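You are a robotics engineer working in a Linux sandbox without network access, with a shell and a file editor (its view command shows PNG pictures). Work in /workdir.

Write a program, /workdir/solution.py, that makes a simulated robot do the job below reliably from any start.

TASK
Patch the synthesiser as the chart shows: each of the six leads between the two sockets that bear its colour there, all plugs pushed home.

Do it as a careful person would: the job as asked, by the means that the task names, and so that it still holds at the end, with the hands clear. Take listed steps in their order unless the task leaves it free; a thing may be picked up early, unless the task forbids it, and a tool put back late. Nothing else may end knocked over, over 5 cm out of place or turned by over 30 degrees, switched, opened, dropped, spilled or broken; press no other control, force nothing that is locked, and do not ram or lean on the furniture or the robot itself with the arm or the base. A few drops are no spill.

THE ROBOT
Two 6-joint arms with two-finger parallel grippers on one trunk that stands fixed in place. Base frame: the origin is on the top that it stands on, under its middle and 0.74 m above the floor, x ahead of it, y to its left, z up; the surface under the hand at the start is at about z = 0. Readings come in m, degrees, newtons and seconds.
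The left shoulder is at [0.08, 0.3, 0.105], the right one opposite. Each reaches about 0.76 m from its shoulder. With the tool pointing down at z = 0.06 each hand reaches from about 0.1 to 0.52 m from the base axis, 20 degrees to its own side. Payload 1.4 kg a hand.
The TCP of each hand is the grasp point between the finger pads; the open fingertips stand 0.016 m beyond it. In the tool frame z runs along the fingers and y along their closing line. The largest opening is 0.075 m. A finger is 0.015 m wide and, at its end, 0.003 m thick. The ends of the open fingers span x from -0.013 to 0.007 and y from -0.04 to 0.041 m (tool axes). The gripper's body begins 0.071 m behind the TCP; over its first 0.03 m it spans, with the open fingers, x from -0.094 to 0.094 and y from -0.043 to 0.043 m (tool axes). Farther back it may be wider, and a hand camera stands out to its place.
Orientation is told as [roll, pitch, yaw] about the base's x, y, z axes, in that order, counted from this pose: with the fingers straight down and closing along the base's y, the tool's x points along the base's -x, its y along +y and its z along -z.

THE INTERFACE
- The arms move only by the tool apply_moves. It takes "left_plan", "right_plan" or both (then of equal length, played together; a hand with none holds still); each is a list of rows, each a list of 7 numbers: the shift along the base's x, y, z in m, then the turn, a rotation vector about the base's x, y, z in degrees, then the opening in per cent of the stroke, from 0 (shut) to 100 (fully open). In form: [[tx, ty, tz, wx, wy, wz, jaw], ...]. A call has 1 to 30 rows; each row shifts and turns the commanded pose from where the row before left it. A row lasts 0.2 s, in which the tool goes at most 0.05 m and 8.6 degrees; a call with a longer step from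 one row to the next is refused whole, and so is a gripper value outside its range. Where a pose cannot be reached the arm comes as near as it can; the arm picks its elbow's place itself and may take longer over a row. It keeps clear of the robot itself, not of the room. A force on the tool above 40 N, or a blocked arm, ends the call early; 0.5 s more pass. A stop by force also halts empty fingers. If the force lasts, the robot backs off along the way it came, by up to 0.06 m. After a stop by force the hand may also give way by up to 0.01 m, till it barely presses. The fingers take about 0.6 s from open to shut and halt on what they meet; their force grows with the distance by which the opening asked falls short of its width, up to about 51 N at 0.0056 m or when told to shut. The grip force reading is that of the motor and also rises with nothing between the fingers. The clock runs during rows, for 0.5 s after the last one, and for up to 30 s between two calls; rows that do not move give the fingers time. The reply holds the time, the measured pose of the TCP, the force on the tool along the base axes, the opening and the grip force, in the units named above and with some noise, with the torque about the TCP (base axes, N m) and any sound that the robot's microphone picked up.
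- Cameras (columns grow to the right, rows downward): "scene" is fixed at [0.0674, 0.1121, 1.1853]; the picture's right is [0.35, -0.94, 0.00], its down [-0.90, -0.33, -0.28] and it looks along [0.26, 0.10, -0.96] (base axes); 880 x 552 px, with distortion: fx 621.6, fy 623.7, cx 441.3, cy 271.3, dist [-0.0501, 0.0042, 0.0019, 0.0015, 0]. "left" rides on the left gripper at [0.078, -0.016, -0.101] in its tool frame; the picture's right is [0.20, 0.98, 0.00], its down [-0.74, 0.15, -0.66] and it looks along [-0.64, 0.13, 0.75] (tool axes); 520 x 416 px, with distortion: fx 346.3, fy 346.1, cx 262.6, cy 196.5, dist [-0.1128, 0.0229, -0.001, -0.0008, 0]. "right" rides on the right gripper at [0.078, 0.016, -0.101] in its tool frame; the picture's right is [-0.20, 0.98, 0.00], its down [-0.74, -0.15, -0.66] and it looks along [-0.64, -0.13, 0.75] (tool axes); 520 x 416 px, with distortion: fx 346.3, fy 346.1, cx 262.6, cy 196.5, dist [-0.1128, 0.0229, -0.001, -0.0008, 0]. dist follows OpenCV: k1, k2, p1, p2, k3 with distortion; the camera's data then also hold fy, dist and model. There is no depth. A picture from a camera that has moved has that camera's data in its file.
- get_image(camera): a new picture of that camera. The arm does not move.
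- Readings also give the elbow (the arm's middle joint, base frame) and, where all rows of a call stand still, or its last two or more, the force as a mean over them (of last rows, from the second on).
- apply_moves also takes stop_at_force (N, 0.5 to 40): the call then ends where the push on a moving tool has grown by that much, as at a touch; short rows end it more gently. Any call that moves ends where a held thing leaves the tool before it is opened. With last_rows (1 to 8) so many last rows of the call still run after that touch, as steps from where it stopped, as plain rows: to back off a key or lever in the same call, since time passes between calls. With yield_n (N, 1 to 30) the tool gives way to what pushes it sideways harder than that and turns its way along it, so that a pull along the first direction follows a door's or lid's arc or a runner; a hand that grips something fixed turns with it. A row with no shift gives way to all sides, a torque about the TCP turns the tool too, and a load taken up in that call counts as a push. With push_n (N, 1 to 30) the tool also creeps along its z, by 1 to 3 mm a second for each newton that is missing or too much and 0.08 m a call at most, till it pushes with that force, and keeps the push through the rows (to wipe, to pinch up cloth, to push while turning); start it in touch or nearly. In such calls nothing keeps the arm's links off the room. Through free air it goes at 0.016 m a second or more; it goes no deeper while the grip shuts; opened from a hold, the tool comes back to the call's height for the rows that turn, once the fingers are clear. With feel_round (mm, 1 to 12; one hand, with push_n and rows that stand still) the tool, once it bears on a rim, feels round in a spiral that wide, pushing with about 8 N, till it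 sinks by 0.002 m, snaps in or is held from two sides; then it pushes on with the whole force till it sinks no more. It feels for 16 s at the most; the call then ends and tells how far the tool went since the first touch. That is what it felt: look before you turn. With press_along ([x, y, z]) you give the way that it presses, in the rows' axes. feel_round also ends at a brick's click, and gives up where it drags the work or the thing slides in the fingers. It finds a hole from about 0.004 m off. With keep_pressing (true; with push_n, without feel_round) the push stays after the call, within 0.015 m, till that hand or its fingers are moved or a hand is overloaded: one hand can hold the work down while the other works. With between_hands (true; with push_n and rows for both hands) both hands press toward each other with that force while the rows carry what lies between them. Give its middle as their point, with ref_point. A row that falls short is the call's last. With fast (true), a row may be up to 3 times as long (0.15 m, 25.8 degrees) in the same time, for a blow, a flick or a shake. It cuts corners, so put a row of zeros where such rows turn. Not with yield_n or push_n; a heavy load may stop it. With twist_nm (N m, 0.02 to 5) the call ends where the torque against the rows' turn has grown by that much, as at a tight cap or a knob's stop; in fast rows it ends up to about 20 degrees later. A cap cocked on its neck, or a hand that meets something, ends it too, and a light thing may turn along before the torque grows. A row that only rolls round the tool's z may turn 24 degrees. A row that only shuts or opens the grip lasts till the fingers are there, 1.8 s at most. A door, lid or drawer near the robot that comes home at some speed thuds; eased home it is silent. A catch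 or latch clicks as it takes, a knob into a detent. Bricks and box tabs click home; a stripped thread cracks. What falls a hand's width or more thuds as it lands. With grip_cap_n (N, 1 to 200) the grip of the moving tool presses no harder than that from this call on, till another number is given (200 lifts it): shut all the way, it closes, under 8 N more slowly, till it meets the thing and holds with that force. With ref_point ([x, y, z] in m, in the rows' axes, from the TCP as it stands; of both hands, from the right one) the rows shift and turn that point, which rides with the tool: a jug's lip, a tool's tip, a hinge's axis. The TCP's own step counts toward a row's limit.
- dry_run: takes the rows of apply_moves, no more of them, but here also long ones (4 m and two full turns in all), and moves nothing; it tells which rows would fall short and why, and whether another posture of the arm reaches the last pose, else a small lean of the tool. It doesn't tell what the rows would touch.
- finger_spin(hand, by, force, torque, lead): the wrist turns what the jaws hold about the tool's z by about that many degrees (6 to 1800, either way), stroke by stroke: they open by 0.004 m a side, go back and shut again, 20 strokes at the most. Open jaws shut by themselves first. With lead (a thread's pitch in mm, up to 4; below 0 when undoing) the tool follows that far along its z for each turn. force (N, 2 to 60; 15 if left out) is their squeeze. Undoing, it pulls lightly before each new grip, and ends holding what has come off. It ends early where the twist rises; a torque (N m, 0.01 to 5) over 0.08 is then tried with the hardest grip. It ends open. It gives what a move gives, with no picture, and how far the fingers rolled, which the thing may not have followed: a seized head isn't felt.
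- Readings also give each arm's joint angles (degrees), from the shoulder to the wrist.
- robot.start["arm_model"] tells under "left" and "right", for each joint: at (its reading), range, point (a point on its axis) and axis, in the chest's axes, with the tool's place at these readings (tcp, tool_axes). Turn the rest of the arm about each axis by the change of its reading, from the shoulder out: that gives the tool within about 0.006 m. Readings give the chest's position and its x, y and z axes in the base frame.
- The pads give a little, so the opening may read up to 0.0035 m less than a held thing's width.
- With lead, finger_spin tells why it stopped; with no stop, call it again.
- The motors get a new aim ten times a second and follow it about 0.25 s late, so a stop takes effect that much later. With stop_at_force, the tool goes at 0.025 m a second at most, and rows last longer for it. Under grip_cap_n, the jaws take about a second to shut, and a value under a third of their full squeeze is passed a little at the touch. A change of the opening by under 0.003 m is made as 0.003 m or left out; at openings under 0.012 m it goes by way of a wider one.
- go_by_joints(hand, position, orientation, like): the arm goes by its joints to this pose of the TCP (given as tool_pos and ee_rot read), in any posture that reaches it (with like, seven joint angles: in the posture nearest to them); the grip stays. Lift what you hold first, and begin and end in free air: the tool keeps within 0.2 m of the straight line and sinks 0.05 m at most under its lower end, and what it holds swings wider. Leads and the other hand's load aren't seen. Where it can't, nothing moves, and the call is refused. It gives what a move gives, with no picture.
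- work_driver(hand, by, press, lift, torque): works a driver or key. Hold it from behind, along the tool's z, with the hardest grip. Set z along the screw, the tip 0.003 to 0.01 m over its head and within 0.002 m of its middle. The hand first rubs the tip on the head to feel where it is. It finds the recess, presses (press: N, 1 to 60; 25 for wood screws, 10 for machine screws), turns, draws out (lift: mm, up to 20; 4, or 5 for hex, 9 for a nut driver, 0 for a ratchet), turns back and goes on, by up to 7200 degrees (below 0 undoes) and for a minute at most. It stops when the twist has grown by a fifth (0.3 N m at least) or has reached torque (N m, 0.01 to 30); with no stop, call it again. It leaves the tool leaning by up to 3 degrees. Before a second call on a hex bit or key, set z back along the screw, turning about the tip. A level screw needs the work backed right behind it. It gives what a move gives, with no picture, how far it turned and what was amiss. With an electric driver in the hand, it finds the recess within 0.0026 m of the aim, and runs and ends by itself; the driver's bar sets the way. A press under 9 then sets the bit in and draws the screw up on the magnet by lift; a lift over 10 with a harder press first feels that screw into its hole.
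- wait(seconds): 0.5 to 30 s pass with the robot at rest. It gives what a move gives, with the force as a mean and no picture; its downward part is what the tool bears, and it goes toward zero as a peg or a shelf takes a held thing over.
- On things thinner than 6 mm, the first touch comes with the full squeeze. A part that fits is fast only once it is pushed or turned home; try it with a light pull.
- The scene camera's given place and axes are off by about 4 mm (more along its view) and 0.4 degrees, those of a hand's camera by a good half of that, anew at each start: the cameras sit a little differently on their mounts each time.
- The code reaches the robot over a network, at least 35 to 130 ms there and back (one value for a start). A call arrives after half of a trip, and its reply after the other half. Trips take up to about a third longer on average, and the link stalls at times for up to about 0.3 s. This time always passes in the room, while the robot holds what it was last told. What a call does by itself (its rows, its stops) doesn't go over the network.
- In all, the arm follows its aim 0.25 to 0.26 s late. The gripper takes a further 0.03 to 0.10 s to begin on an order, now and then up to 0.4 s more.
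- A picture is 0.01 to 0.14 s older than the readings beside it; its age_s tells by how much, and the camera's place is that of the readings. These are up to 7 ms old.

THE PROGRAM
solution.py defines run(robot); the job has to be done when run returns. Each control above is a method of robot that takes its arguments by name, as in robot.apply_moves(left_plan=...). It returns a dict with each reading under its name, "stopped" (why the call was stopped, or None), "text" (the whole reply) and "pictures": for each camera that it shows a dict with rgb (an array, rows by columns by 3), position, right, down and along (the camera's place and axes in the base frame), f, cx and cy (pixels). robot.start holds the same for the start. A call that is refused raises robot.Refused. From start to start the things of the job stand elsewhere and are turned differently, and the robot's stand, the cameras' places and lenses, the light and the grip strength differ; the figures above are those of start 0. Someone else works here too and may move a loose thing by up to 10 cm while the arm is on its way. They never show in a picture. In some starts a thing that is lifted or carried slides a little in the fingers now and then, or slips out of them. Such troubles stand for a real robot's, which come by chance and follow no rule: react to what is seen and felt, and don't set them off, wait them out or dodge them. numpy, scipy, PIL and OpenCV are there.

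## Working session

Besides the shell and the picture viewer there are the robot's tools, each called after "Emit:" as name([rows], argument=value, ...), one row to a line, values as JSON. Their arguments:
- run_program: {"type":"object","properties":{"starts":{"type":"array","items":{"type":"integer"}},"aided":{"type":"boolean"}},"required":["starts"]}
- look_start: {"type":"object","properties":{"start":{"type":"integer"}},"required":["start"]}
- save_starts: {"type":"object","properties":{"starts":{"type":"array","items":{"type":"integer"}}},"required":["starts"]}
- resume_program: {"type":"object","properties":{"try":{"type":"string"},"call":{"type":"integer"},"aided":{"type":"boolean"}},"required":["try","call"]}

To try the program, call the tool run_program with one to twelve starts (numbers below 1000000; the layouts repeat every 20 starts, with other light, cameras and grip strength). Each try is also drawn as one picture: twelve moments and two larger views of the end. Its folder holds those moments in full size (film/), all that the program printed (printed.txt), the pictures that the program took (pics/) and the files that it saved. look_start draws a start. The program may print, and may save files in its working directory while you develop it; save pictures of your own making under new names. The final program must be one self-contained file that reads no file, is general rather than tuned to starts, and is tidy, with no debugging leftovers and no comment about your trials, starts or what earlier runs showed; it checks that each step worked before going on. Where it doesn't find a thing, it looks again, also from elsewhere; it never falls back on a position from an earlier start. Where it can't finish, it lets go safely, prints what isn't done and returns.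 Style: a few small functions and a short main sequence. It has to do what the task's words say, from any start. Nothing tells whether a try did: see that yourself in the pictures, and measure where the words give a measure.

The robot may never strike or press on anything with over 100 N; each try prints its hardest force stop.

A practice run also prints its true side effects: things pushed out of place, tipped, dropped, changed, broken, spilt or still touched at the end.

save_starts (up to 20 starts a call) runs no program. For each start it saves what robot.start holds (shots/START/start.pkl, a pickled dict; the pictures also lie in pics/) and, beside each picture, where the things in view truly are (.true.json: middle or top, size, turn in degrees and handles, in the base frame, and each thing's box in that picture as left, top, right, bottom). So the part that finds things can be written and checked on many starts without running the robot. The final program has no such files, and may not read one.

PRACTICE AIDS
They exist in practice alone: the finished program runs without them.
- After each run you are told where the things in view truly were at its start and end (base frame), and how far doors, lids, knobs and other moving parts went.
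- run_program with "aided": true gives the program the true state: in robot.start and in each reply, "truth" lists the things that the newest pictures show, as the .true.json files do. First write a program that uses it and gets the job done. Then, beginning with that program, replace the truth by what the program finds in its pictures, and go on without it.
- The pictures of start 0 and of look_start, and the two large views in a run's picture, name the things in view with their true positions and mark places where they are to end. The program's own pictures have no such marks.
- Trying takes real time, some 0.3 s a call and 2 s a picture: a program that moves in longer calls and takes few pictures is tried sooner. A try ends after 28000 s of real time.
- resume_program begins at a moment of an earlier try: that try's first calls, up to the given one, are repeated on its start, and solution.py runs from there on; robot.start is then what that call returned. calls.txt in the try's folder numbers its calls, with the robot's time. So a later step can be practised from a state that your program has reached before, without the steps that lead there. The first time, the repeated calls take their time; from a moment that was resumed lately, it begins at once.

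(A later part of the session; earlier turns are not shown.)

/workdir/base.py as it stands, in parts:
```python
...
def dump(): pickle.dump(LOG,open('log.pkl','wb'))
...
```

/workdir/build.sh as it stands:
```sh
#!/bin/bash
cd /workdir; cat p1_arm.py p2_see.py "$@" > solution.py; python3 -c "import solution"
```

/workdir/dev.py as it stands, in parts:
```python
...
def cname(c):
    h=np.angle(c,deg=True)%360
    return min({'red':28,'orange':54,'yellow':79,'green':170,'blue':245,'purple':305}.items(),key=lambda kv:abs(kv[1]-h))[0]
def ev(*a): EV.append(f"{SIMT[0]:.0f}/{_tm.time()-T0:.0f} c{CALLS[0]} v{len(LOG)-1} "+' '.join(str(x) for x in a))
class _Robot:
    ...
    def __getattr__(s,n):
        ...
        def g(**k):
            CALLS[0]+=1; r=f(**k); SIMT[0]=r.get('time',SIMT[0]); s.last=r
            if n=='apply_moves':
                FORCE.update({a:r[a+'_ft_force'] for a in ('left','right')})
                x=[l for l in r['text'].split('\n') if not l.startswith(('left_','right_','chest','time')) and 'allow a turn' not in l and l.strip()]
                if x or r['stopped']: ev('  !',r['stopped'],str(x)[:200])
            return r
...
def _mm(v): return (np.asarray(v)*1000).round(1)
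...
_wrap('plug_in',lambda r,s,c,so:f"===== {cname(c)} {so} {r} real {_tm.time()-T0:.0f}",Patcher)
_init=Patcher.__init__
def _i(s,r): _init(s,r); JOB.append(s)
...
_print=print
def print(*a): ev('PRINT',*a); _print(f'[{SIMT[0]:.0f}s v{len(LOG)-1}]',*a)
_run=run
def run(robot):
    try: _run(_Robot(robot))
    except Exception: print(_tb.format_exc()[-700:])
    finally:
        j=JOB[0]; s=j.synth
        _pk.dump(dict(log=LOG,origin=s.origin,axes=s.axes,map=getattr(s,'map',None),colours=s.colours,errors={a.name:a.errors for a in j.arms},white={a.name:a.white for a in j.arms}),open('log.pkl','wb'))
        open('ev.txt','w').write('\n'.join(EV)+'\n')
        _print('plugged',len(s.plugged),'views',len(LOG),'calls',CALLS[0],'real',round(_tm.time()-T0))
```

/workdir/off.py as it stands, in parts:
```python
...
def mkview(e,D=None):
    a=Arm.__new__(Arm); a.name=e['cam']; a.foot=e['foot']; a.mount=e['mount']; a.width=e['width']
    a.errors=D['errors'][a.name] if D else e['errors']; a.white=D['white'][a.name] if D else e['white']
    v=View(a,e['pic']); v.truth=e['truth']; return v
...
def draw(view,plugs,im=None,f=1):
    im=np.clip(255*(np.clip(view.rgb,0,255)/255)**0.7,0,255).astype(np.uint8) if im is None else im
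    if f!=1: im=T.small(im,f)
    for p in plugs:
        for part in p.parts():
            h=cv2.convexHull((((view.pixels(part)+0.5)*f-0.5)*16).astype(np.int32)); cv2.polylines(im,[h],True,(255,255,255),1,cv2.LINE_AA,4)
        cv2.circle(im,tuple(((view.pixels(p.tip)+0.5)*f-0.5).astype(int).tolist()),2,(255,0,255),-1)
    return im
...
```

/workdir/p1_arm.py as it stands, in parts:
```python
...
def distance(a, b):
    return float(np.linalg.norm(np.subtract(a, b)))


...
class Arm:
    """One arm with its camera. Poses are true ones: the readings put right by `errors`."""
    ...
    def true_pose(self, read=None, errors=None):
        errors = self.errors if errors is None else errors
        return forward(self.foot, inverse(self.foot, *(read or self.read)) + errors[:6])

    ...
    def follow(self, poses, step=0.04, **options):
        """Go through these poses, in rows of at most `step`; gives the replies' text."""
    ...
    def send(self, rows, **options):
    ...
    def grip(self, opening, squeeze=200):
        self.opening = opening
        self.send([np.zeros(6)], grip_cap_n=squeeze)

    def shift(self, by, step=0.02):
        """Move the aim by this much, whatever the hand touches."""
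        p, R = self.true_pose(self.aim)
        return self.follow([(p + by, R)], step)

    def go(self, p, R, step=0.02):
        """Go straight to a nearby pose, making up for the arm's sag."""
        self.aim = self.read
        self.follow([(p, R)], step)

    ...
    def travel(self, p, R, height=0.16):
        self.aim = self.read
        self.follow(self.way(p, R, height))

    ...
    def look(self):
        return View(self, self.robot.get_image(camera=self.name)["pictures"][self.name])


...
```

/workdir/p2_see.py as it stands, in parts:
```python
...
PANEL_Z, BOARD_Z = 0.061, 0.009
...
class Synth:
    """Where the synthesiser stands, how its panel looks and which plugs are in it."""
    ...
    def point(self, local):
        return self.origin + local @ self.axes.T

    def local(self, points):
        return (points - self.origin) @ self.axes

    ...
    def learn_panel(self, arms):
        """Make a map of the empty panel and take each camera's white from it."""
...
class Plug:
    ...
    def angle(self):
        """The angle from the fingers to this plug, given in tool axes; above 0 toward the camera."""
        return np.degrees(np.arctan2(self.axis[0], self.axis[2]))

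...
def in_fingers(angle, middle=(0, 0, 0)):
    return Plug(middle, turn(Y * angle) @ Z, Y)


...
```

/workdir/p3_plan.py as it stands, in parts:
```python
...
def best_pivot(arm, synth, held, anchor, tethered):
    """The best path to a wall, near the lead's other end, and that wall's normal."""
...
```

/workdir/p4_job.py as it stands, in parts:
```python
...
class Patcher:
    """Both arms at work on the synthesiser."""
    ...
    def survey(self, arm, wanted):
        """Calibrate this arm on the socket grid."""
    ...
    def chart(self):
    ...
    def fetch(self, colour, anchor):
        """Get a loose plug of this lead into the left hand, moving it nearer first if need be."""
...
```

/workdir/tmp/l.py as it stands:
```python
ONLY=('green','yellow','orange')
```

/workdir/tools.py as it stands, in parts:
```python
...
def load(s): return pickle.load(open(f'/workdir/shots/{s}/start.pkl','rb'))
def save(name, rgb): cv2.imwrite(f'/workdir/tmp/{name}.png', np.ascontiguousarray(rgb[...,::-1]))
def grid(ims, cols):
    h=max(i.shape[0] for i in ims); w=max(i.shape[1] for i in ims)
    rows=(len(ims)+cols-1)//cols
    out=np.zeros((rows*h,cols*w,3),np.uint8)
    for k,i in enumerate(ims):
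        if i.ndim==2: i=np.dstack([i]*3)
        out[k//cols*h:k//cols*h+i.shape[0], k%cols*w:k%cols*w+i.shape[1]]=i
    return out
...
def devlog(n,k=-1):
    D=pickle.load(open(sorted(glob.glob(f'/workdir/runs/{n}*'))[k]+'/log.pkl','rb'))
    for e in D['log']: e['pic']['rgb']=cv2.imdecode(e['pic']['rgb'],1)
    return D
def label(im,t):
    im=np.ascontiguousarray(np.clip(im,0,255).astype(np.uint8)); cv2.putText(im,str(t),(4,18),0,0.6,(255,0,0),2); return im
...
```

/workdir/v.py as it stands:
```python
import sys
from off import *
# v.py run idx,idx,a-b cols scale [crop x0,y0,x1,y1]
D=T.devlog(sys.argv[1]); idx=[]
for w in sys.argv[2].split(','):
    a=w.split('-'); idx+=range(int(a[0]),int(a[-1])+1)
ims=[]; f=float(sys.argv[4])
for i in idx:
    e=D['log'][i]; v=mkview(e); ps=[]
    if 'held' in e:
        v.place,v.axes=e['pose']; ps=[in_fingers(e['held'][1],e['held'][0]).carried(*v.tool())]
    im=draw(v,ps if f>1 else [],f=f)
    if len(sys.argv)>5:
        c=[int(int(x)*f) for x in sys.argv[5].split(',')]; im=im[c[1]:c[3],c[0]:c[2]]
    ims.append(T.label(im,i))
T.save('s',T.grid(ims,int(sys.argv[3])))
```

Emit:
run_program(starts=[14,3], aided=true)

```text
start 14: the program ran to its end; ended at 1830 s after 1356 calls; force stops 1, the hardest at 44 N; side effects: patch lead yellow b is still touched; picture: runs/018_start14/film.png
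truly, at the start (base frame, m): red lead middle [0.489, -0.21, 0.003]; red plug middle [0.382, -0.192, 0.006], turned 90.0 degrees; red plug middle [0.382, -0.227, 0.006], turned 90.0 degrees; yellow lead middle [0.323, 0.496, 0.012]; yellow plug middle [0.215, 0.513, 0.015], turned 91.0 degrees; yellow plug middle [0.216, 0.478, 0.015], turned 91.0 degrees; blue lead middle [0.514, -0.277, 0.003]; blue plug middle [0.407, -0.259, 0.006], turned 89.0 degrees; blue plug middle [0.407, -0.294, 0.006], turned 89.0 degrees; green lead middle [0.324, 0.426, 0.012]; green plug middle [0.216, 0.443, 0.015], turned 91.0 degrees; green plug middle [0.217, 0.408, 0.015], turned 91.0 degrees; purple lead middle [0.526, -0.358, 0.003]; purple plug middle [0.418, -0.351, 0.006], turned 96.0 degrees; purple plug middle [0.422, -0.386, 0.006], turned 96.0 degrees; orange plug middle [0.222, -0.052, 0.015], turned 91.0 degrees
truly, at the end (base frame, m): red lead middle [0.489, -0.21, 0.003]; red plug middle [0.382, -0.192, 0.006], turned 90.0 degrees; red plug middle [0.382, -0.227, 0.006], turned 90.0 degrees; yellow lead middle [0.308, 0.325, 0.058]; yellow plug middle [0.268, 0.456, 0.018], turned 25.0 degrees; yellow plug middle [0.218, 0.285, 0.089], turned 86.0 degrees; blue lead middle [0.514, -0.277, 0.003]; blue plug middle [0.407, -0.259, 0.006], turned 89.0 degrees; green lead middle [0.255, 0.049, 0.061]; purple lead middle [0.526, -0.358, 0.003]; orange lead middle [0.267, 0.059, 0.073]; patch tempo knob middle [0.303, 0.319, 0.069], turned to 60.0 degrees (shut 0.0, open 270.0); patch tune knob middle [0.32, 0.276, 0.069], turned to 91.0 degrees (shut 0.0, open 270.0); patch synthesiser middle [0.287, 0.188, 0.042], turned -68.0 degrees; patch rate knob middle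 [0.338, 0.233, 0.07], turned to 122.0 degrees (shut 0.0, open 270.0); patch decay knob middle [0.355, 0.191, 0.07], turned to 153.0 degrees (shut 0.0, open 270.0)
truly, parts that move: patch tempo knob turns from 0 (shut) to 270 (open) degrees: 60 at the start, 60 to 60 on the way, 60 at the end; patch tune knob turns from 0 (shut) to 270 (open) degrees: 91 at the start, 91 to 91 on the way, 91 at the end; patch rate knob turns from 0 (shut) to 270 (open) degrees: 122 at the start, 122 to 122 on the way, 122 at the end; patch decay knob turns from 0 (shut) to 270 (open) degrees: 153 at the start, 153 to 153 on the way, 153 at the end
[132s v36] Socket (5, 0): the plug did not snap in.
[267s v77] Socket (5, 0): the pin did not find the socket.
[295s v81] Socket (5, 0): the plug is not where it was seen.
[320s v84] Socket (5, 0): the fingers closed to 0.0148 m, not on a plug.
[419s v119] Socket (5, 0): the pin did not find the socket.
[445s v121] Socket (4, 2): neither hand can get at the plug.
[666s v169] Socket (4, 2): the pin did not find the socket.
[795s v209] Socket (4, 2): the pin did not find the socket.
[838s v213] Socket (4, 2): the left arm stopped short: stopped in row 1 (left hand): the held thing left the tool; the commanded pose is now the measured one.
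[899s v224] Socket (4, 2): the plug did not snap in.
[1012s v255] Socket (2, 2): the plug did not snap in.
[1129s v286] Socket (2, 2): the plug did not snap in.
[1160s v289] Socket (2, 2): the fingers closed to 0.0 m, not on a plug.
[1270s v326] Socket (2, 2): the pin did not find the socket.
[1307s v329] Socket (2, 2): the fingers closed to 0.0148 m, not on a plug.
[1415s v366] Socket (4, 1): the pin did not find the socket.
[1557s v407] Socket (4, 1): the pin did not find the socket.
[1673s v446] Socket (4, 1): the pin did not find the socket.
[1710s v449] Socket (4, 1): the fingers closed to 0.0 m, not on a plug.
[1729s v451] Socket (4, 1): neither hand can get at the plug.
[1826s v482] Socket (0, 1): the plug did not snap in.
[1830s v482] low
    return "".join(self.send(rows[i:i + 30], **options) for i in range(0, len(rows), 30))
           ~~~~~~~^^^^^^^^^^^^^^^^^^^^^^^^^^^^^^^^^^^^^^^^^^^^^^^^^^^^^^^^^^^^^^^^^^^^^^^
  File "solution.py", line 166, in <genexpr>
    return "".join(self.send(rows[i:i + 30], **options) for i in range(0, len(rows), 30))
                   ~~~~~~~~~^^^^^^^^^^^^^^^^^^^^^^^^^^^
  File "solution.py", line 174, in send
    raise Trouble(f"the {self.name} arm stopped short: {reply['stopped']}")
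<run_path>.Trouble: the left arm stopped short: stopped in row 11 (left hand): the force on the tool passed its limit at 44 N (the readings are from after the stop); the commanded pose is now the measured one

plugged 0 views 483 calls 1356 real 3148

start 3: the program ran to its end; ended at 813 s after 461 calls; force stops 0; side effects: none; picture: runs/018_start3/film.png
truly, at the start (base frame, m): red lead middle [0.469, -0.249, 0.003]; red plug middle [0.36, -0.244, 0.006], turned 97.0 degrees; red plug middle [0.364, -0.279, 0.006], turned 97.0 degrees; yellow lead middle [0.31, 0.45, 0.012]; yellow plug middle [0.203, 0.467, 0.015], turned 90.0 degrees; yellow plug middle [0.203, 0.433, 0.015], turned 90.0 degrees; blue lead middle [0.499, -0.32, 0.003]; blue plug middle [0.391, -0.316, 0.006], turned 97.0 degrees; blue plug middle [0.395, -0.351, 0.006], turned 97.0 degrees; green lead middle [0.31, 0.38, 0.012]; green plug middle [0.203, 0.397, 0.015], turned 90.0 degrees; purple lead middle [0.511, -0.45, 0.003]; purple plug middle [0.419, -0.392, 0.006], turned 67.0 degrees; purple plug middle [0.406, -0.425, 0.006], turned 67.0 degrees; orange lead middle [0.31, -0.08, 0.012]; orange plug middle [0.203, -0.063, 0.015], turned 90.0 degrees
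truly, at the end (base frame, m): red lead middle [0.469, -0.249, 0.003]; red plug middle [0.36, -0.244, 0.006], turned 97.0 degrees; red plug middle [0.364, -0.279, 0.006], turned 97.0 degrees; yellow lead middle [0.31, 0.45, 0.012]; yellow plug middle [0.203, 0.432, 0.015], turned 90.0 degrees; blue lead middle [0.499, -0.32, 0.003]; blue plug middle [0.391, -0.316, 0.006], turned 97.0 degrees; blue plug middle [0.395, -0.351, 0.006], turned 97.0 degrees; green lead middle [0.277, 0.2, 0.084]; green plug middle [0.207, 0.14, 0.021], turned 167.0 degrees; green plug middle [0.248, 0.331, 0.025], turned -137.0 degrees; purple lead middle [0.511, -0.45, 0.003]; purple plug middle [0.419, -0.392, 0.006], turned 67.0 degrees; purple plug middle [0.406, -0.425, 0.006], turned 67.0 degrees; orange lead middle [0.128, 0.109, 0.01]; orange plug middle [0.194, 0.021, 0.016], turned -123.0 degrees
[150s v45] Socket (5, 0): the pin did not find the socket.
[233s v52] Socket (5, 0): the plug is not where it was seen.
[316s v62] Socket (5, 0): the plug did not snap in.
[357s v65] Socket (5, 0): the fingers closed to 0.0147 m, not on a plug.
[463s v74] Socket (5, 0): the plug is not in the fingers.
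[544s v83] Socket (4, 2): the plug is not in the fingers.
[595s v86] Socket (4, 2): the fingers closed to 0.0 m, not on a plug.
[641s v91] Socket (4, 2): the plug is not in the fingers.
[665s v93] Socket (4, 2): neither hand can get at the plug.
[680s v95] Socket (4, 2): neither hand can get at the plug.
[767s v110] Socket (2, 2): the plug did not snap in.
[776s v110] Socket (2, 2): the left hand cannot reach [0.21  0.363 0.16 ].
[780s v110] Socket (2, 2): the left hand cannot reach [0.21  0.363 0.16 ].
[785s v110] Socket (2, 2): the left hand cannot reach [0.21  0.363 0.16 ].
[790s v110] Socket (2, 2): the left hand cannot reach [0.21  0.363 0.16 ].
[795s v110] Socket (4, 1): the left hand cannot reach [0.21  0.363 0.16 ].
[799s v110] Socket (4, 1): the left hand cannot reach [0.21  0.363 0.16 ].
[804s v110] Socket (4, 1): the left hand cannot reach [0.21  0.363 0.16 ].
[807s v110] Socket (4, 1): the left hand cannot reach [0.21  0.363 0.16 ].
[812s v110] Socket (4, 1): the left hand cannot reach [0.215 0.35  0.175].
[813s v110] 0, in _run
    job.plug_in(colour, socket)
    ~~~~~~~~~~~^^^^^^^^^^^^^^^^
  File "solution.py", line 1155, in g
    r=f(*a,**k); t=fmt(r,*a,**k)
  File "solution.py", line 1103, in plug_in
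    self.set_down()
    ~~~~~~~~~~~~~^^
  File "solution.py", line 1089, in set_down
    self.release(arm)
    ~~~~~~~~~~~~^^^^^
  File "solution.py", line 983, in release
    arm.follow([arm.leaning(p + (Z - R[:, 2]) * rise / 2, R) for rise in (0.02, 0.04)], 0.02)
                ~~~~~~~~~~~^^^^^^^^^^^^^^^^^^^^^^^^^^^^^^^^^
  File "solution.py", line 152, in leaning
    raise Trouble(f"the {self.name} hand cannot reach {np.round(p, 3)}")
<run_path>.Trouble: the left hand cannot reach [0.151 0.189 0.415]

plugged 0 views 111 calls 461 real 1135
```

```bash
cd /workdir; sed -n 1,62p runs/018_start14/ev.txt | cut -c1-140
```

```text
44/48 c18 v7 pair_up None
47/52 c20 v8 pair_up {'red': [(0, 0), (1, 0)], 'yellow': [(0, 1), (3, 0)], 'blue': [(1, 1), (4, 0)], 'green': [(2, 2), (4, 1)], 'purple': [(
51/58 c22 v9 loose_plugs orange [224. -52.  14.] h-178 d-0
59/67 c24 v10 fit_loose_plug [224. -52.  16.] h-177 d1 m0.66
66/73 c27 v11 refit_close [223. -50.  16.] h-180 d1 m0.92
70/80 c32 v12 held_plug orange [0.9 1.6 0.4] a75 m0.83
70/80 c32 v12 take left a75 l0 w0.0108
70/80 c32 v12 best_pivot [ -42. -143.    1.] n[ 0. -1.  0.]
83/106 c39 v13 held_plug orange [-0.2  0.3 -0.2] a20 m0.80
88/117 c42 v14 held_plug orange [-0.1  0.9 -0.2] a20 m0.74 tip(5, 0)[ 6.  10.6 10.7] tilt0 F-0.7
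90/121 c44 v15 held_plug orange [-1.9  1.1  1.8] a20 m0.74 tip(5, 0)[ 9.7  8.  -0. ] tilt1 F5.4 PANEL
93/126 c47 v16 held_plug orange [-1.9  1.   1.9] a20 m0.76 tip(5, 0)[2.5 2.6 6.4] tilt0 F-1.8
94/129 c49 v17 held_plug orange [-1.5  1.2  2. ] a20 m0.72 tip(5, 0)[ 0.  -0.1  4.9] tilt0 F0.4
96/132 c51 v18 held_plug orange [-1.6  1.1  2. ] a20 m0.74 tip(5, 0)[-0.7 -0.7 -0.4] tilt0 F7.4
96/134 c52 v19 held_plug orange [-1.7  1.1  1.7] a20 m0.73 tip(5, 0)[-0.7 -0.7  0. ] tilt0 F7.4 PANEL
99/139 c55 v20 held_plug orange [-1.5  1.1  1.8] a20 m0.72 tip(5, 0)[-0.3 -0.3  8.8] tilt0 F-0.3
101/142 c57 v21 held_plug orange [-1.7  1.   1.7] a20 m0.75 tip(5, 0)[ 0.6 -0.   6.3] tilt1 F0.1
102/145 c59 v22 held_plug orange [-1.6  1.1  1.8] a20 m0.74 tip(5, 0)[-0.9  0.9  0.8] tilt1 F1.7
104/149 c61 v23 held_plug orange [-1.5  1.   1.8] a20 m0.73 tip(5, 0)[ 0.1  0.1 -0.3] tilt0 F9.2
104/150 c62 v24 held_plug orange [-1.6  1.   1.6] a20 m0.74 tip(5, 0)[ 0.1 -0.   0. ] tilt0 F9.2 PANEL
107/155 c65 v25 held_plug orange [-1.6  1.   1.6] a20 m0.74 tip(5, 0)[ 0.2 -0.2  7.1] tilt1 F-0.8
109/158 c67 v26 held_plug orange [-1.4  1.1  1.7] a20 m0.72 tip(5, 0)[ 0.6 -0.4  6.1] tilt0 F0.4
110/161 c69 v27 held_plug orange [-1.6  0.9  1.6] a20 m0.71 tip(5, 0)[ 3.1 -2.4  2.9] tilt1 F-2.2
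112/165 c71 v28 held_plug orange [-1.6  1.   1.6] a20 m0.73 tip(5, 0)[ 2.5 -2.   0.4] tilt1 F4.9
112/167 c72 v29 held_plug orange [-2.1  1.   2.3] a20 m0.74 tip(5, 0)[ 3.  -2.4 -0. ] tilt1 F4.9 PANEL
115/171 c75 v30 held_plug orange [-1.7  1.3  2.5] a20 m0.72 tip(5, 0)[-0.7  0.9  4.5] tilt0 F0.4
117/175 c77 v31 held_plug orange [-1.9  1.1  2.4] a20 m0.74 tip(5, 0)[-0.4  0.7 -0.6] tilt0 F1.2
117/177 c78 v32 held_plug orange [-1.8  1.   1.8] a20 m0.74 tip(5, 0)[-0.8  0.8  0. ] tilt0 F1.2 PANEL
120/181 c81 v33 held_plug orange [-1.7  1.1  1.8] a20 m0.72 tip(5, 0)[ 1.1 -1.   8.9] tilt0 F-1.5
121/183 c83 v34 held_plug orange [-1.6  1.1  1.9] a20 m0.72 tip(5, 0)[ 2.9 -2.3  6.3] tilt1 F2.9
123/187 c85 v35 held_plug orange [-1.5  1.1  2. ] a20 m0.73 tip(5, 0)[ 1.7 -1.3  1.1] tilt0 F0.0
124/192 c87 v36 held_plug orange [-1.3  1.3  2. ] a20 m0.70 tip(5, 0)[ 5.5 -3.4 -2.3] tilt1 F4.3
132/205 c94 v36 PRINT Socket (5, 0): the plug did not snap in.
142/223 c100 v37 loose_plugs red [ 384. -226.    7.] h-175 d5; [ 383. -190.    8.] h-172 d13
142/224 c100 v37 loose_plugs orange [276.  14.  15.] h-159 d-0
149/230 c102 v38 fit_loose_plug [275.  14.  16.] h-159 d-3 m0.73
149/230 c102 v38 best_ferry 3.2 right a135 l-12 to [227. -52.  15.]
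160/242 c106 v39 refit_close [273.  32.  26.] h-154 d-3 m0.77
164/250 c111 v40 held_plug T89/106/z31 orange [2.8 0.8 2.1] a135 m0.70
164/250 c111 v40 take right a135 l-12 w0.0108
184/284 c118 v41 loose_plugs orange [221. -71.  15.] h-50 d-3
194/294 c121 v42 fit_loose_plug [221. -71.  15.] h-48 d-3 m0.71
202/300 c124 v43 refit_close [224. -70.  18.] h-50 d-3 m0.73
206/308 c129 v44 held_plug T89/39/z33 orange [3.1 2.8 1.7] a-50 m0.60
206/308 c129 v44 take left a-50 l0 w0.0108
206/308 c129 v44 best_pivot [-57. -95.   4.] n[-1. -0.  0.]
218/335 c136 v45 held_plug T35/91/z59 orange [3.7 2.3 2.2] a20 m0.83
223/345 c139 v46 held_plug orange [3.3 2.5 1.9] a20 m0.80 tip(5, 0)[ 5.7 10.7 11.5] tilt1 F-4.1
225/350 c141 v47 held_plug orange [ 4.5  2.2 -0.6] a20 m0.78 tip(5, 0)[ 6.1 10.  -0. ] tilt1 F0.0 PANEL
227/355 c144 v48 held_plug orange [ 4.6  2.1 -0.6] a20 m0.76 tip(5, 0)[-0.6  0.7  7.6] tilt0 F-1.9
228/358 c146 v49 held_plug orange [ 4.7  2.1 -0.5] a20 m0.75 tip(5, 0)[ 0.2 -0.   5.1] tilt0 F-0.1
229/361 c148 v50 held_plug orange [ 4.6  2.1 -0.6] a20 m0.78 tip(5, 0)[-0.5  0.5  1. ] tilt0 F1.2
231/365 c150 v51 held_plug orange [ 4.7  2.2 -0.6] a20 m0.78 tip(5, 0)[-0.5 -0.1 -0.3] tilt0 F9.1
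231/366 c151 v52 held_plug orange [ 4.8  2.1 -0.9] a20 m0.78 tip(5, 0)[-0.7 -0.   0. ] tilt0 F9.1 PANEL
234/371 c154 v53 held_plug orange [ 4.8  2.1 -0.8] a20 m0.75 tip(5, 0)[-0.9  0.1  6.4] tilt1 F-1.1
235/374 c156 v54 held_plug orange [ 4.8  2.1 -0.8] a20 m0.75 tip(5, 0)[ 0.1 -0.7  5.5] tilt1 F2.9
236/377 c158 v55 held_plug orange [ 4.9  2.1 -0.8] a20 m0.77 tip(5, 0)[-0.4 -0.4  1.4] tilt1 F0.2
238/382 c160 v56 held_plug orange [ 4.9  2.  -0.8] a20 m0.77 tip(5, 0)[ 0.3 -0.9 -0.1] tilt0 F6.7
238/384 c161 v57 held_plug orange [ 4.9  2.1 -0.9] a20 m0.76 tip(5, 0)[ 0.3 -0.9  0. ] tilt0 F6.7 PANEL
241/391 c164 v58 held_plug orange [ 4.9  2.1 -0.9] a20 m0.75 tip(5, 0)[ 0.7 -1.2  7.8] tilt0 F-1.8
242/395 c166 v59 held_plug orange [ 4.9  2.1 -0.9] a20 m0.76 tip(5, 0)[ 1.5 -1.   6. ] tilt0 F2.3
244/399 c168 v60 held_plug orange [ 5.   2.  -0.9] a20 m0.75 tip(5, 0)[ 1.1 -0.6  2. ] tilt0 F3.0
```

View /workdir/runs/018_start14/film.png

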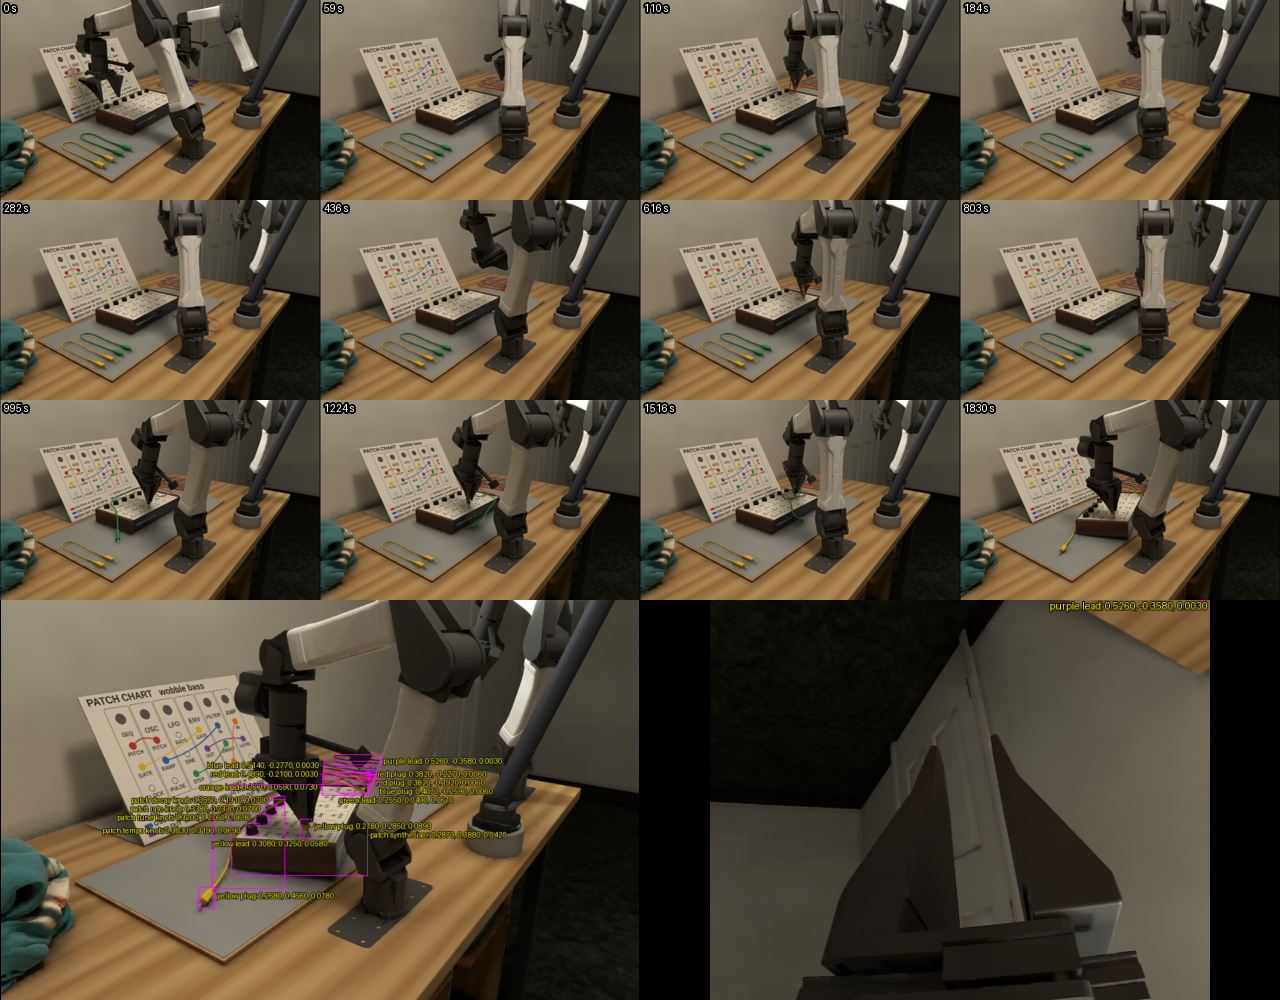

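```bash
cd /workdir
grep -E "held_plug T|PRINT" runs/018_start14/ev.txt | awk '{print $3,$5,$6,$7,$8,$9,$10}' | cut -c1-44 | awk 'NR%4==0{print;next}{printf "%-46s",$0}' | head -40; sed -i 's/D=T.devlog(sys.argv\[1\])/D=T.devlog(*[int(a) if i else a for i,a in enumerate(sys.argv[1].split(":"))])/' v.py;  python3 v.py 018_start14 13,15,18,23,36,45,47,51,56 9 2.2 235,70,305,260
```

```text
v36 Socket (5, 0): the plug did               v40 T89/106/z31 orange [2.8 0.8 2.1] a135     v44 T89/39/z33 orange [3.1 2.8 1.7] a-50      v45 T35/91/z59 orange [3.7 2.3 2.2] a20
v77 Socket (5, 0): the pin did                v81 Socket (5, 0): the plug is                v84 Socket (5, 0): the fingers closed         v88 T73/136/z39 orange [-0.3 1.4 -0.4] a75
v89 T38/90/z57 orange [-1.4 0.5 -1. ]         v119 Socket (5, 0): the pin did               v121 Socket (4, 2): neither hand can          v125 T68/154/z39 orange [0.8 0.2 0.6] a-120
v138 T38/89/z61 orange [1.8 2.7 0.8] a20      v169 Socket (4, 2): the pin did               v209 Socket (4, 2): the pin did               v213 Socket (4, 2): the left arm
v224 Socket (4, 2): the plug did              v228 T91/90/z32 green [1.1 1.4 0.6] a65       v229 T31/-179/z56 green [-1.5 0.6 -1.1] a20   v230 T13/70/z95 green [-1.4 0.5 -1. ]
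v231 T12/70/z85 green [-3.8 0.8 2.1] a20      v232 T13/69/z92 green [-3.1 1.2 2.5] a20      v233 T12/70/z92 green [-3.2 1. 2.5] a20       v234 T13/70/z88 green [-3.6 0.9 2.2] a20
v235 T13/70/z85 green [-3.2 1.1 2.5] a20      v236 T13/70/z85 green [-3.7 1.1 2.1] a20      v237 T12/70/z94 green [-3.2 0.9 2.5] a20      v238 T12/69/z91 green [-3.5 0.9 2.4] a20
v239 T12/69/z89 green [-3.6 1. 2.3] a20       v240 T12/69/z85 green [-3.5 1.1 2.3] a20      v241 T12/69/z85 green [-3.9 1. 2.5] a20       v242 T12/69/z94 green [-3.6 1.2 2.7] a20
v243 T12/69/z91 green [-3.4 1.1 2.8] a20      v244 T13/69/z88 green [-3.7 1. 2.6] a20       v245 T12/69/z85 green [-3.2 1.3 3. ]          v246 T12/69/z85 green [-3.9 1.1 2.4] a20
v247 T12/70/z94 green [-3.4 1. 2.8] a20       v248 T13/70/z90 green [-3.7 0.9 2.6] a20      v249 T13/69/z89 green [-3.5 1.1 2.7] a20      v250 T12/69/z85 green [-3.7 0.9 2.6] a20
v251 T12/69/z85 green [-3.7 1.1 2.1] a20      v252 T12/69/z94 green [-3.3 1. 2.5] a20       v253 T12/69/z92 green [-3.3 1.1 2.5] a20      v254 T13/69/z87 green [-3.3 1.1 2.5] a20
v255 T12/70/z83 green [-3.3 1.1 2.5] a20      v255 Socket (2, 2): the plug did              v259 T44/24/z48 green [-1.1 1.3 -0.9] a60     v260 T31/-179/z57 green [-3.6 0.9 -2.6] a20
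v261 T13/70/z95 green [-3.2 0.8 -2.3] a20     v262 T13/70/z85 green [-5. 1.4 -0.6] a20      v263 T13/70/z93 green [-4.5 1.3 -0.2] a20     v264 T13/70/z91 green [-4.4 1.4 -0.1] a20
v265 T13/70/z89 green [-4.3 1.5 -0.1] a20     v266 T12/70/z85 green [-4.7 1.4 -0.4] a20     v267 T12/70/z85 green [-5.2 1.7 -0.2] a20     v268 T13/70/z92 green [-4.3 1.6 0.5] a20
v269 T13/70/z91 green [-5.2 1.2 -0.1] a20     v270 T13/70/z90 green [-4.5 1.5 0.3] a20      v271 T13/69/z85 green [-4.6 1.6 0.2] a20      v272 T13/69/z85 green [-5.3 1.6 -0.2] a20
v273 T13/69/z93 green [-4.4 1.5 0.5] a20      v274 T13/69/z93 green [-4.8 1.6 0.1] a20      v275 T13/70/z89 green [-4.5 1.7 0.3] a20      v276 T12/69/z85 green [-4.5 1.6 0.3] a20
v277 T12/69/z85 green [-5.3 1.7 -0.2] a20     v278 T13/70/z93 green [-4.7 1.5 0.2] a20      v279 T13/70/z93 green [-4.8 1.5 0.2] a20      v280 T13/70/z89 green [-4.9 1.5 0.1] a20
v281 T12/70/z85 green [-4.6 1.5 0.3] a20      v282 T12/70/z85 green [-5.1 1.5 -0.4] a20     v283 T13/70/z94 green [-5.1 1.4 -0.3] a20     v284 T13/69/z91 green [-4.7 1.4 -0. ]
v285 T13/70/z90 green [-4.7 1.4 -0.1] a20     v286 T12/70/z83 green [-4.6 1.5 -0. ]         v286 Socket (2, 2): the plug did              v289 Socket (2, 2): the fingers closed
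v293 T70/18/z41 green [2. 0.6 1.3] a65        v294 T34/98/z51 green [-1. -0.4 -0.5] a20     v295 T17/-14/z91 green [-1. -0.3 -0.6] a20    v296 T17/-15/z85 green [-5.6 1. 7. ]
v297 T18/-15/z90 green [-5.1 0.9 7.4] a20     v298 T18/-15/z91 green [-5.1 1. 7.4] a20      v299 T19/-15/z87 green [-5.2 0.9 7.3] a20     v300 T18/-15/z85 green [-5.2 1. 7.3] a20
v301 T18/-15/z85 green [-5.7 1. 7.2] a20      v302 T18/-15/z92 green [-5.3 0.9 7.5] a20     v303 T18/-15/z91 green [-5.2 0.9 7.5] a20     v304 T18/-15/z88 green [-5.3 1. 7.4] a20
v305 T18/-15/z85 green [-5.3 1. 7.5] a20      v306 T18/-15/z85 green [-5.7 0.9 7.1] a20     v307 T19/-15/z92 green [-5.1 0.9 7.5] a20     v308 T18/-15/z92 green [-5.2 0.9 7.4] a20
v309 T19/-15/z87 green [-5.2 0.9 7.4] a20     v310 T19/-15/z85 green [-5.2 1. 7.4] a20      v311 T19/-15/z85 green [-5.5 1. 7.1] a20      v312 T19/-15/z92 green [-5.1 1. 7.4] a20
v313 T19/-15/z92 green [-5.2 1. 7.3] a20      v314 T19/-15/z87 green [-5.1 1. 7.3] a20      v315 T19/-15/z85 green [-5.1 1. 7.3] a20      v316 T19/-15/z85 green [-5.5 1. 7. ]
v317 T19/-15/z93 green [-5. 0.9 7.3] a20      v318 T19/-15/z92 green [-5. 0.9 7.3] a20      v319 T19/-15/z86 green [-5.1 0.8 7.2] a20     v320 T19/-15/z85 green [-5.3 1. 7.1] a20
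v321 T19/-15/z85 green [-5.4 1. 7.1] a20      v322 T19/-15/z93 green [-4.9 1. 7.4] a20      v323 T20/-15/z89 green [-5.1 1. 7.3] a20      v324 T19/-15/z88 green [-5.2 1. 7.2] a20
v325 T19/-15/z85 green [-5.2 0.9 7.2] a20     v326 T19/-15/z85 green [-5.2 0.9 6.9] a20     v326 Socket (2, 2): the pin did               v329 Socket (2, 2): the fingers closed
v333 T69/-32/z39 green [-2.2 1.4 -1.7] a75    v334 T44/91/z54 green [-3.3 0.5 -2.4] a20     v335 T27/-33/z93 green [-3.4 0.2 -2.4] a20    v336 T26/-33/z83 green [-3.9 0.3 -2. ]
v337 T27/-33/z90 green [-3.8 0.3 -1.9] a20    v338 T27/-33/z87 green [-3.8 0.3 -1.9] a20    v339 T27/-33/z87 green [-3.8 0.4 -1.9] a20    v340 T26/-33/z83 green [-3.7 0.4 -1.9] a20
v341 T26/-33/z83 green [-4.2 0.4 -1.7] a20    v342 T27/-33/z90 green [-4. 0.7 -1.5] a20     v343 T27/-33/z89 green [-4. 0.7 -1.5] a20     v344 T27/-33/z87 green [-3.9 0.7 -1.4] a20
v345 T27/-33/z83 green [-4. 0.5 -1.5] a20     v346 T27/-33/z83 green [-4. 0.5 -1.9] a20     v347 T27/-33/z91 green [-3.9 0.6 -1.8] a20    v348 T26/-33/z90 green [-3.9 0.3 -1.8] a20
v349 T26/-33/z87 green [-3.8 0.7 -1.7] a20    v350 T26/-33/z84 green [-3.8 0.4 -1.7] a20    v351 T26/-33/z84 green [-4.2 0.6 -1.6] a20    v352 T27/-33/z89 green [-3.8 0.6 -1.4] a20
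v353 T27/-33/z90 green [-3.8 0.8 -1.4] a20    v354 T26/-33/z90 green [-3.6 0.8 -1.2] a20    v355 T26/-33/z84 green [-4. 0.4 -1.5] a20     v356 T26/-33/z84 green [-4.2 0.4 -1.7] a20
v357 T27/-33/z92 green [-4. 0.5 -1.6] a20     v358 T27/-33/z90 green [-4. 0.5 -1.5] a20     v359 T27/-33/z86 green [-3.7 0.6 -1.4] a20    v360 T27/-33/z83 green [-4. 0.5 -1.6] a20
v361 T27/-33/z83 green [-4. 0.5 -1.8] a20     v362 T27/-33/z88 green [-3.7 0.8 -1.6] a20    v363 T27/-33/z89 green [-3.7 0.6 -1.6] a20    v364 T27/-33/z86 green [-3.8 0.6 -1.7] a20
v365 T27/-33/z83 green [-3.8 0.7 -1.7] a20    v366 T27/-33/z83 green [-3.9 0.6 -2. ]        v366 Socket (4, 1): the pin did               v370 T90/37/z35 green [0.3 1.3 0. ]
v374 T89/-30/z36 green [-6.4 1.9 -4.7] a65    v375 T49/91/z57 green [-6.8 1.3 -4.9] a20     v376 T31/-33/z96 green [-6.9 1.3 -5. ]        v377 T30/-33/z83 green [-5.7 1. -7.6] a20
v378 T30/-33/z93 green [-5.2 1. -7.2] a20     v379 T30/-33/z89 green [-5.4 0.7 -7.3] a20    v380 T31/-33/z84 green [-5.4 0.6 -7.3] a20    v381 T31/-33/z83 green [-5.4 0.6 -7.3] a20
v382 T31/-33/z83 green [-5.5 0.6 -7.8] a20    v383 T31/-33/z90 green [-5.3 0.6 -7.6] a20    v384 T31/-33/z88 green [-5.2 0.7 -7.6] a20    v385 T31/-33/z86 green [-5.2 0.4 -7.5] a20
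```

View /workdir/tmp/s.png

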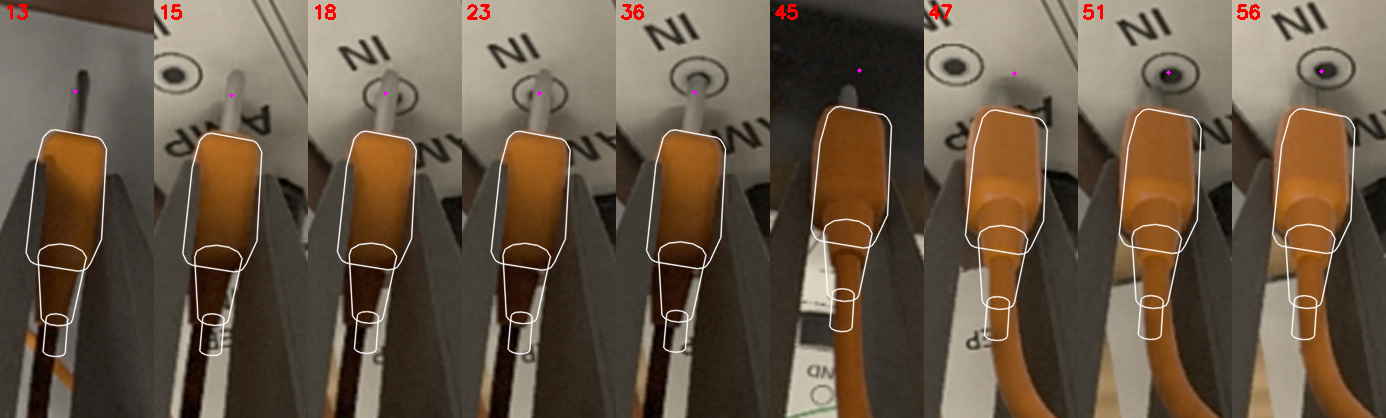

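```bash
cd /workdir
cat > t10.py <<'E'
from off import *
import pickle
out=[]
for run in ('017','018_start14','018_start3'):
    D=T.devlog(run); L=D['log']
    for i,e in enumerate(L):
        if 'held' in e and e['tag'].startswith('stand_up'):
            grp=[e]+[x for x in L[i+1:i+4] if x['tag'].startswith('sight_tip')]
            out.append(dict(run=run,i=i,grp=grp,D={k:v for k,v in D.items() if k!='log'}))
pickle.dump(out,open('tmp/held.pkl','wb'))
ims=[]
for g in out:
    v=mkview(g['grp'][0]); ims.append(T.label(draw(v,[],f=2)[140:480,480:600],g['i']))
print(len(out)); T.save('s',T.grid(ims,11))
E
python3 t10.py
```

```text
20
```

View /workdir/tmp/s.png

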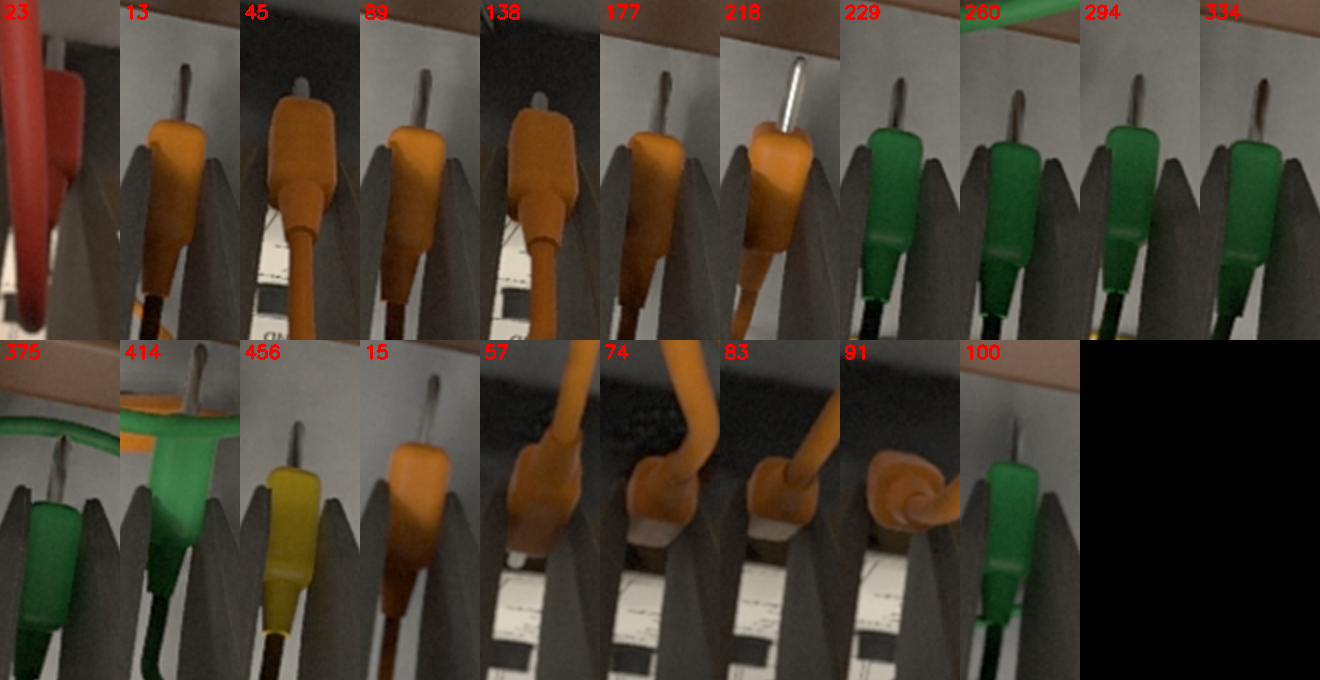

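```bash
cd /workdir && python3 - <<'E'
s=open('dev.py').read()
s=s.replace("_init=Patcher.__init__",'''STATE={}; MAXT=[1500]; MAXTROUBLE=[4]
def snap(**kw):
    j=JOB[0]
    STATE[CALLS[0]]=_pk.dumps(dict(arms=[{k:v for k,v in a.__dict__.items() if k!='robot'} for a in j.arms],synth={k:v for k,v in j.synth.__dict__.items() if k not in('sightings','map')},job={k:v for k,v in j.__dict__.items() if k not in('left','right','arms','synth')},**kw))
def restore(robot,run,call):
    import glob
    D=_pk.load(open(sorted(glob.glob(f'/workdir/runs/{run}*'))[-1]+'/state.pkl','rb')); S=_pk.loads(D['state'][call])
    j=Patcher.__new__(Patcher); JOB.append(j); j.left,j.right=j.arms=Arm.__new__(Arm),Arm.__new__(Arm)
    for a,d in zip(j.arms,S['arms']): a.__dict__.update(d); a.robot=robot
    j.synth=Synth(None); j.synth.__dict__.update(S['synth']); j.synth.map=D['map']; j.__dict__.update(S['job']); CALLS[0]=call
    return j,S
_take=Patcher.take
def _t(s,arm,c,*a):
    h=_take(s,arm,c,*a); arm.send([np.zeros(6)]) if 0 else 0; snap(colour=c,held=(h.middle,h.angle())); return h
Patcher.take=_t
_plug=Patcher.plug_in
def _p(s,c,so):
    snap(colour=c,socket=so); ev('----- start',cname(c),so); return _plug(s,c,so)
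Patcher.plug_in=_p
_init=Patcher.__init__''')
s=s.replace("def print(*a): ev('PRINT',*a); _print(f'[{SIMT[0]:.0f}s v{len(LOG)-1}]',*a)","""def print(*a):
    ev('PRINT',*a); _print(f'[{SIMT[0]:.0f}s v{len(LOG)-1}]',*a); MAXTROUBLE[0]-=1
    if MAXTROUBLE[0]==0: raise Abort()
class Abort(BaseException): pass""")
s=s.replace("            CALLS[0]+=1; r=f(**k)","            if _tm.time()-T0>MAXT[0]: raise Abort()\n            CALLS[0]+=1; r=f(**k)")
s=s.replace("    except Exception: print(_tb.format_exc()[-700:])","    except Abort: _print('ABORT')\n    except Exception: _print(_tb.format_exc()[-500:])")
s=s.replace("        open('ev.txt','w')","        _pk.dump(dict(state=STATE,map=getattr(s,'map',None)),open('state.pkl','wb'))\n        open('ev.txt','w')")
open('dev.py','w').write(s)
E
cat > x1.py <<'E'
def tp(job,colour):
    r=job.left.robot.get_image(camera='scene'); p=job.left.true_pose()[0]
    T=[t for t in r['truth'] if t['name']==cname(colour)+' plug' and distance(t['centre'],p)<0.04]
    return [(t['centre'],t['tilt']) for t in T]
def _run(robot):
    job = Patcher(robot)
    job.survey(job.left, 7)
    job.synth.learn_panel(job.arms[:1])
    leads = job.chart()
    colour=[c for c in leads if cname(c)=='green'][0]
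    job.last_seen[colour]=job.synth.point(np.array([-0.08,0.27,-PANEL_Z]))
    held=job.fetch(colour,None)
    job.left.shift(Z*0.03); snap(colour=colour,held=(held.middle,held.angle())); _print('call',CALLS[0],held.middle,held.angle(),tp(job,colour))
    import os; _print(os.path.exists('/workdir/dev.py'),os.getcwd())
E
./build.sh p3_plan.py p4_job.py dev.py x1.py
```

```text
(no output)
```

Emit:
run_program(starts=[3], aided=true)

```text
start 3: the program ran to its end; ended at 66 s after 34 calls; force stops 0; side effects: patch lead green b is still touched; picture: runs/019_start3/film.png
truly, at the start (base frame, m): red lead middle [0.469, -0.249, 0.003]; red plug middle [0.36, -0.244, 0.006], turned 97.0 degrees; red plug middle [0.364, -0.279, 0.006], turned 97.0 degrees; yellow lead middle [0.31, 0.45, 0.012]; yellow plug middle [0.203, 0.467, 0.015], turned 90.0 degrees; yellow plug middle [0.203, 0.433, 0.015], turned 90.0 degrees; blue lead middle [0.499, -0.32, 0.003]; blue plug middle [0.391, -0.316, 0.006], turned 97.0 degrees; blue plug middle [0.395, -0.351, 0.006], turned 97.0 degrees; green lead middle [0.31, 0.38, 0.012]; green plug middle [0.203, 0.397, 0.015], turned 90.0 degrees; purple lead middle [0.511, -0.45, 0.003]; purple plug middle [0.419, -0.392, 0.006], turned 67.0 degrees; purple plug middle [0.406, -0.425, 0.006], turned 67.0 degrees; orange lead middle [0.31, -0.08, 0.012]; orange plug middle [0.203, -0.063, 0.015], turned 90.0 degrees
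truly, at the end (base frame, m): red lead middle [0.469, -0.249, 0.003]; red plug middle [0.36, -0.244, 0.006], turned 97.0 degrees; red plug middle [0.364, -0.279, 0.006], turned 97.0 degrees; yellow lead middle [0.31, 0.45, 0.012]; yellow plug middle [0.203, 0.467, 0.015], turned 90.0 degrees; yellow plug middle [0.203, 0.433, 0.015], turned 90.0 degrees; blue lead middle [0.499, -0.32, 0.003]; blue plug middle [0.391, -0.316, 0.006], turned 97.0 degrees; blue plug middle [0.395, -0.351, 0.006], turned 97.0 degrees; green lead middle [0.308, 0.377, 0.025]; green plug middle [0.203, 0.397, 0.015], turned 90.0 degrees; green plug middle [0.202, 0.364, 0.061], turned 90.0 degrees; purple lead middle [0.511, -0.45, 0.003]; purple plug middle [0.419, -0.392, 0.006], turned 67.0 degrees; purple plug middle [0.406, -0.425, 0.006], turned 67.0 degrees; orange lead middle [0.31, -0.08, 0.012]
call 33 [ 0.0005 -0.0003  0.0003] 59.99999999999999 [([0.202, 0.364, 0.061], 90)]
True /workdir/runs/019_start3
plugged 0 views 13 calls 34 real 54
```

```bash
cd /workdir && cat > x2.py <<'E'
def tp(job,colour):
    r=job.left.robot.get_image(camera='scene'); p=job.left.true_pose()[0]
    T=[t for t in r['truth'] if t['name']==cname(colour)+' plug' and distance(t['centre'],p)<0.04]
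    return [(t['centre'],t['tilt']) for t in T]
def _run(robot):
    job,S=restore(robot,'019',33); arm=job.left; colour=S['colour']; held=in_fingers(S['held'][1],S['held'][0]); s=job.synth
    path,n=best_pivot(arm,s,held,arm.true_pose()[0],False)
    arm.travel(*path[0]); arm.go(*path[0])
    def show(tag):
        p,R=arm.true_pose(); pa,Ra=arm.true_pose(arm.aim); r=robot.last
        _print(tag,'pads',_mm(s.local(p)),'defl',_mm(p-pa),'zeta',round(np.degrees(np.arcsin(-R[:,2]@n)),1),'F',r['left_ft_force'],'g',r['left_grip_force'],r['left_grip_width'],tp(job,colour))
    show('start')
    arm.grip(0,CAP); show('cap')
    for k,pose in enumerate(path[1:]):
        arm.follow([pose],0.004)
        if k>2: show(k)
    for k in range(6):
        arm.shift(-n*0.005,0.004); show(f'+{5*k+5}')
    arm.grip(0); arm.shift(n*0.06); show('off'); arm.look()
E
echo CAP=1 > tmp/l.py; ./build.sh p3_plan.py p4_job.py dev.py tmp/l.py x2.py
```

```text
(no output)
```

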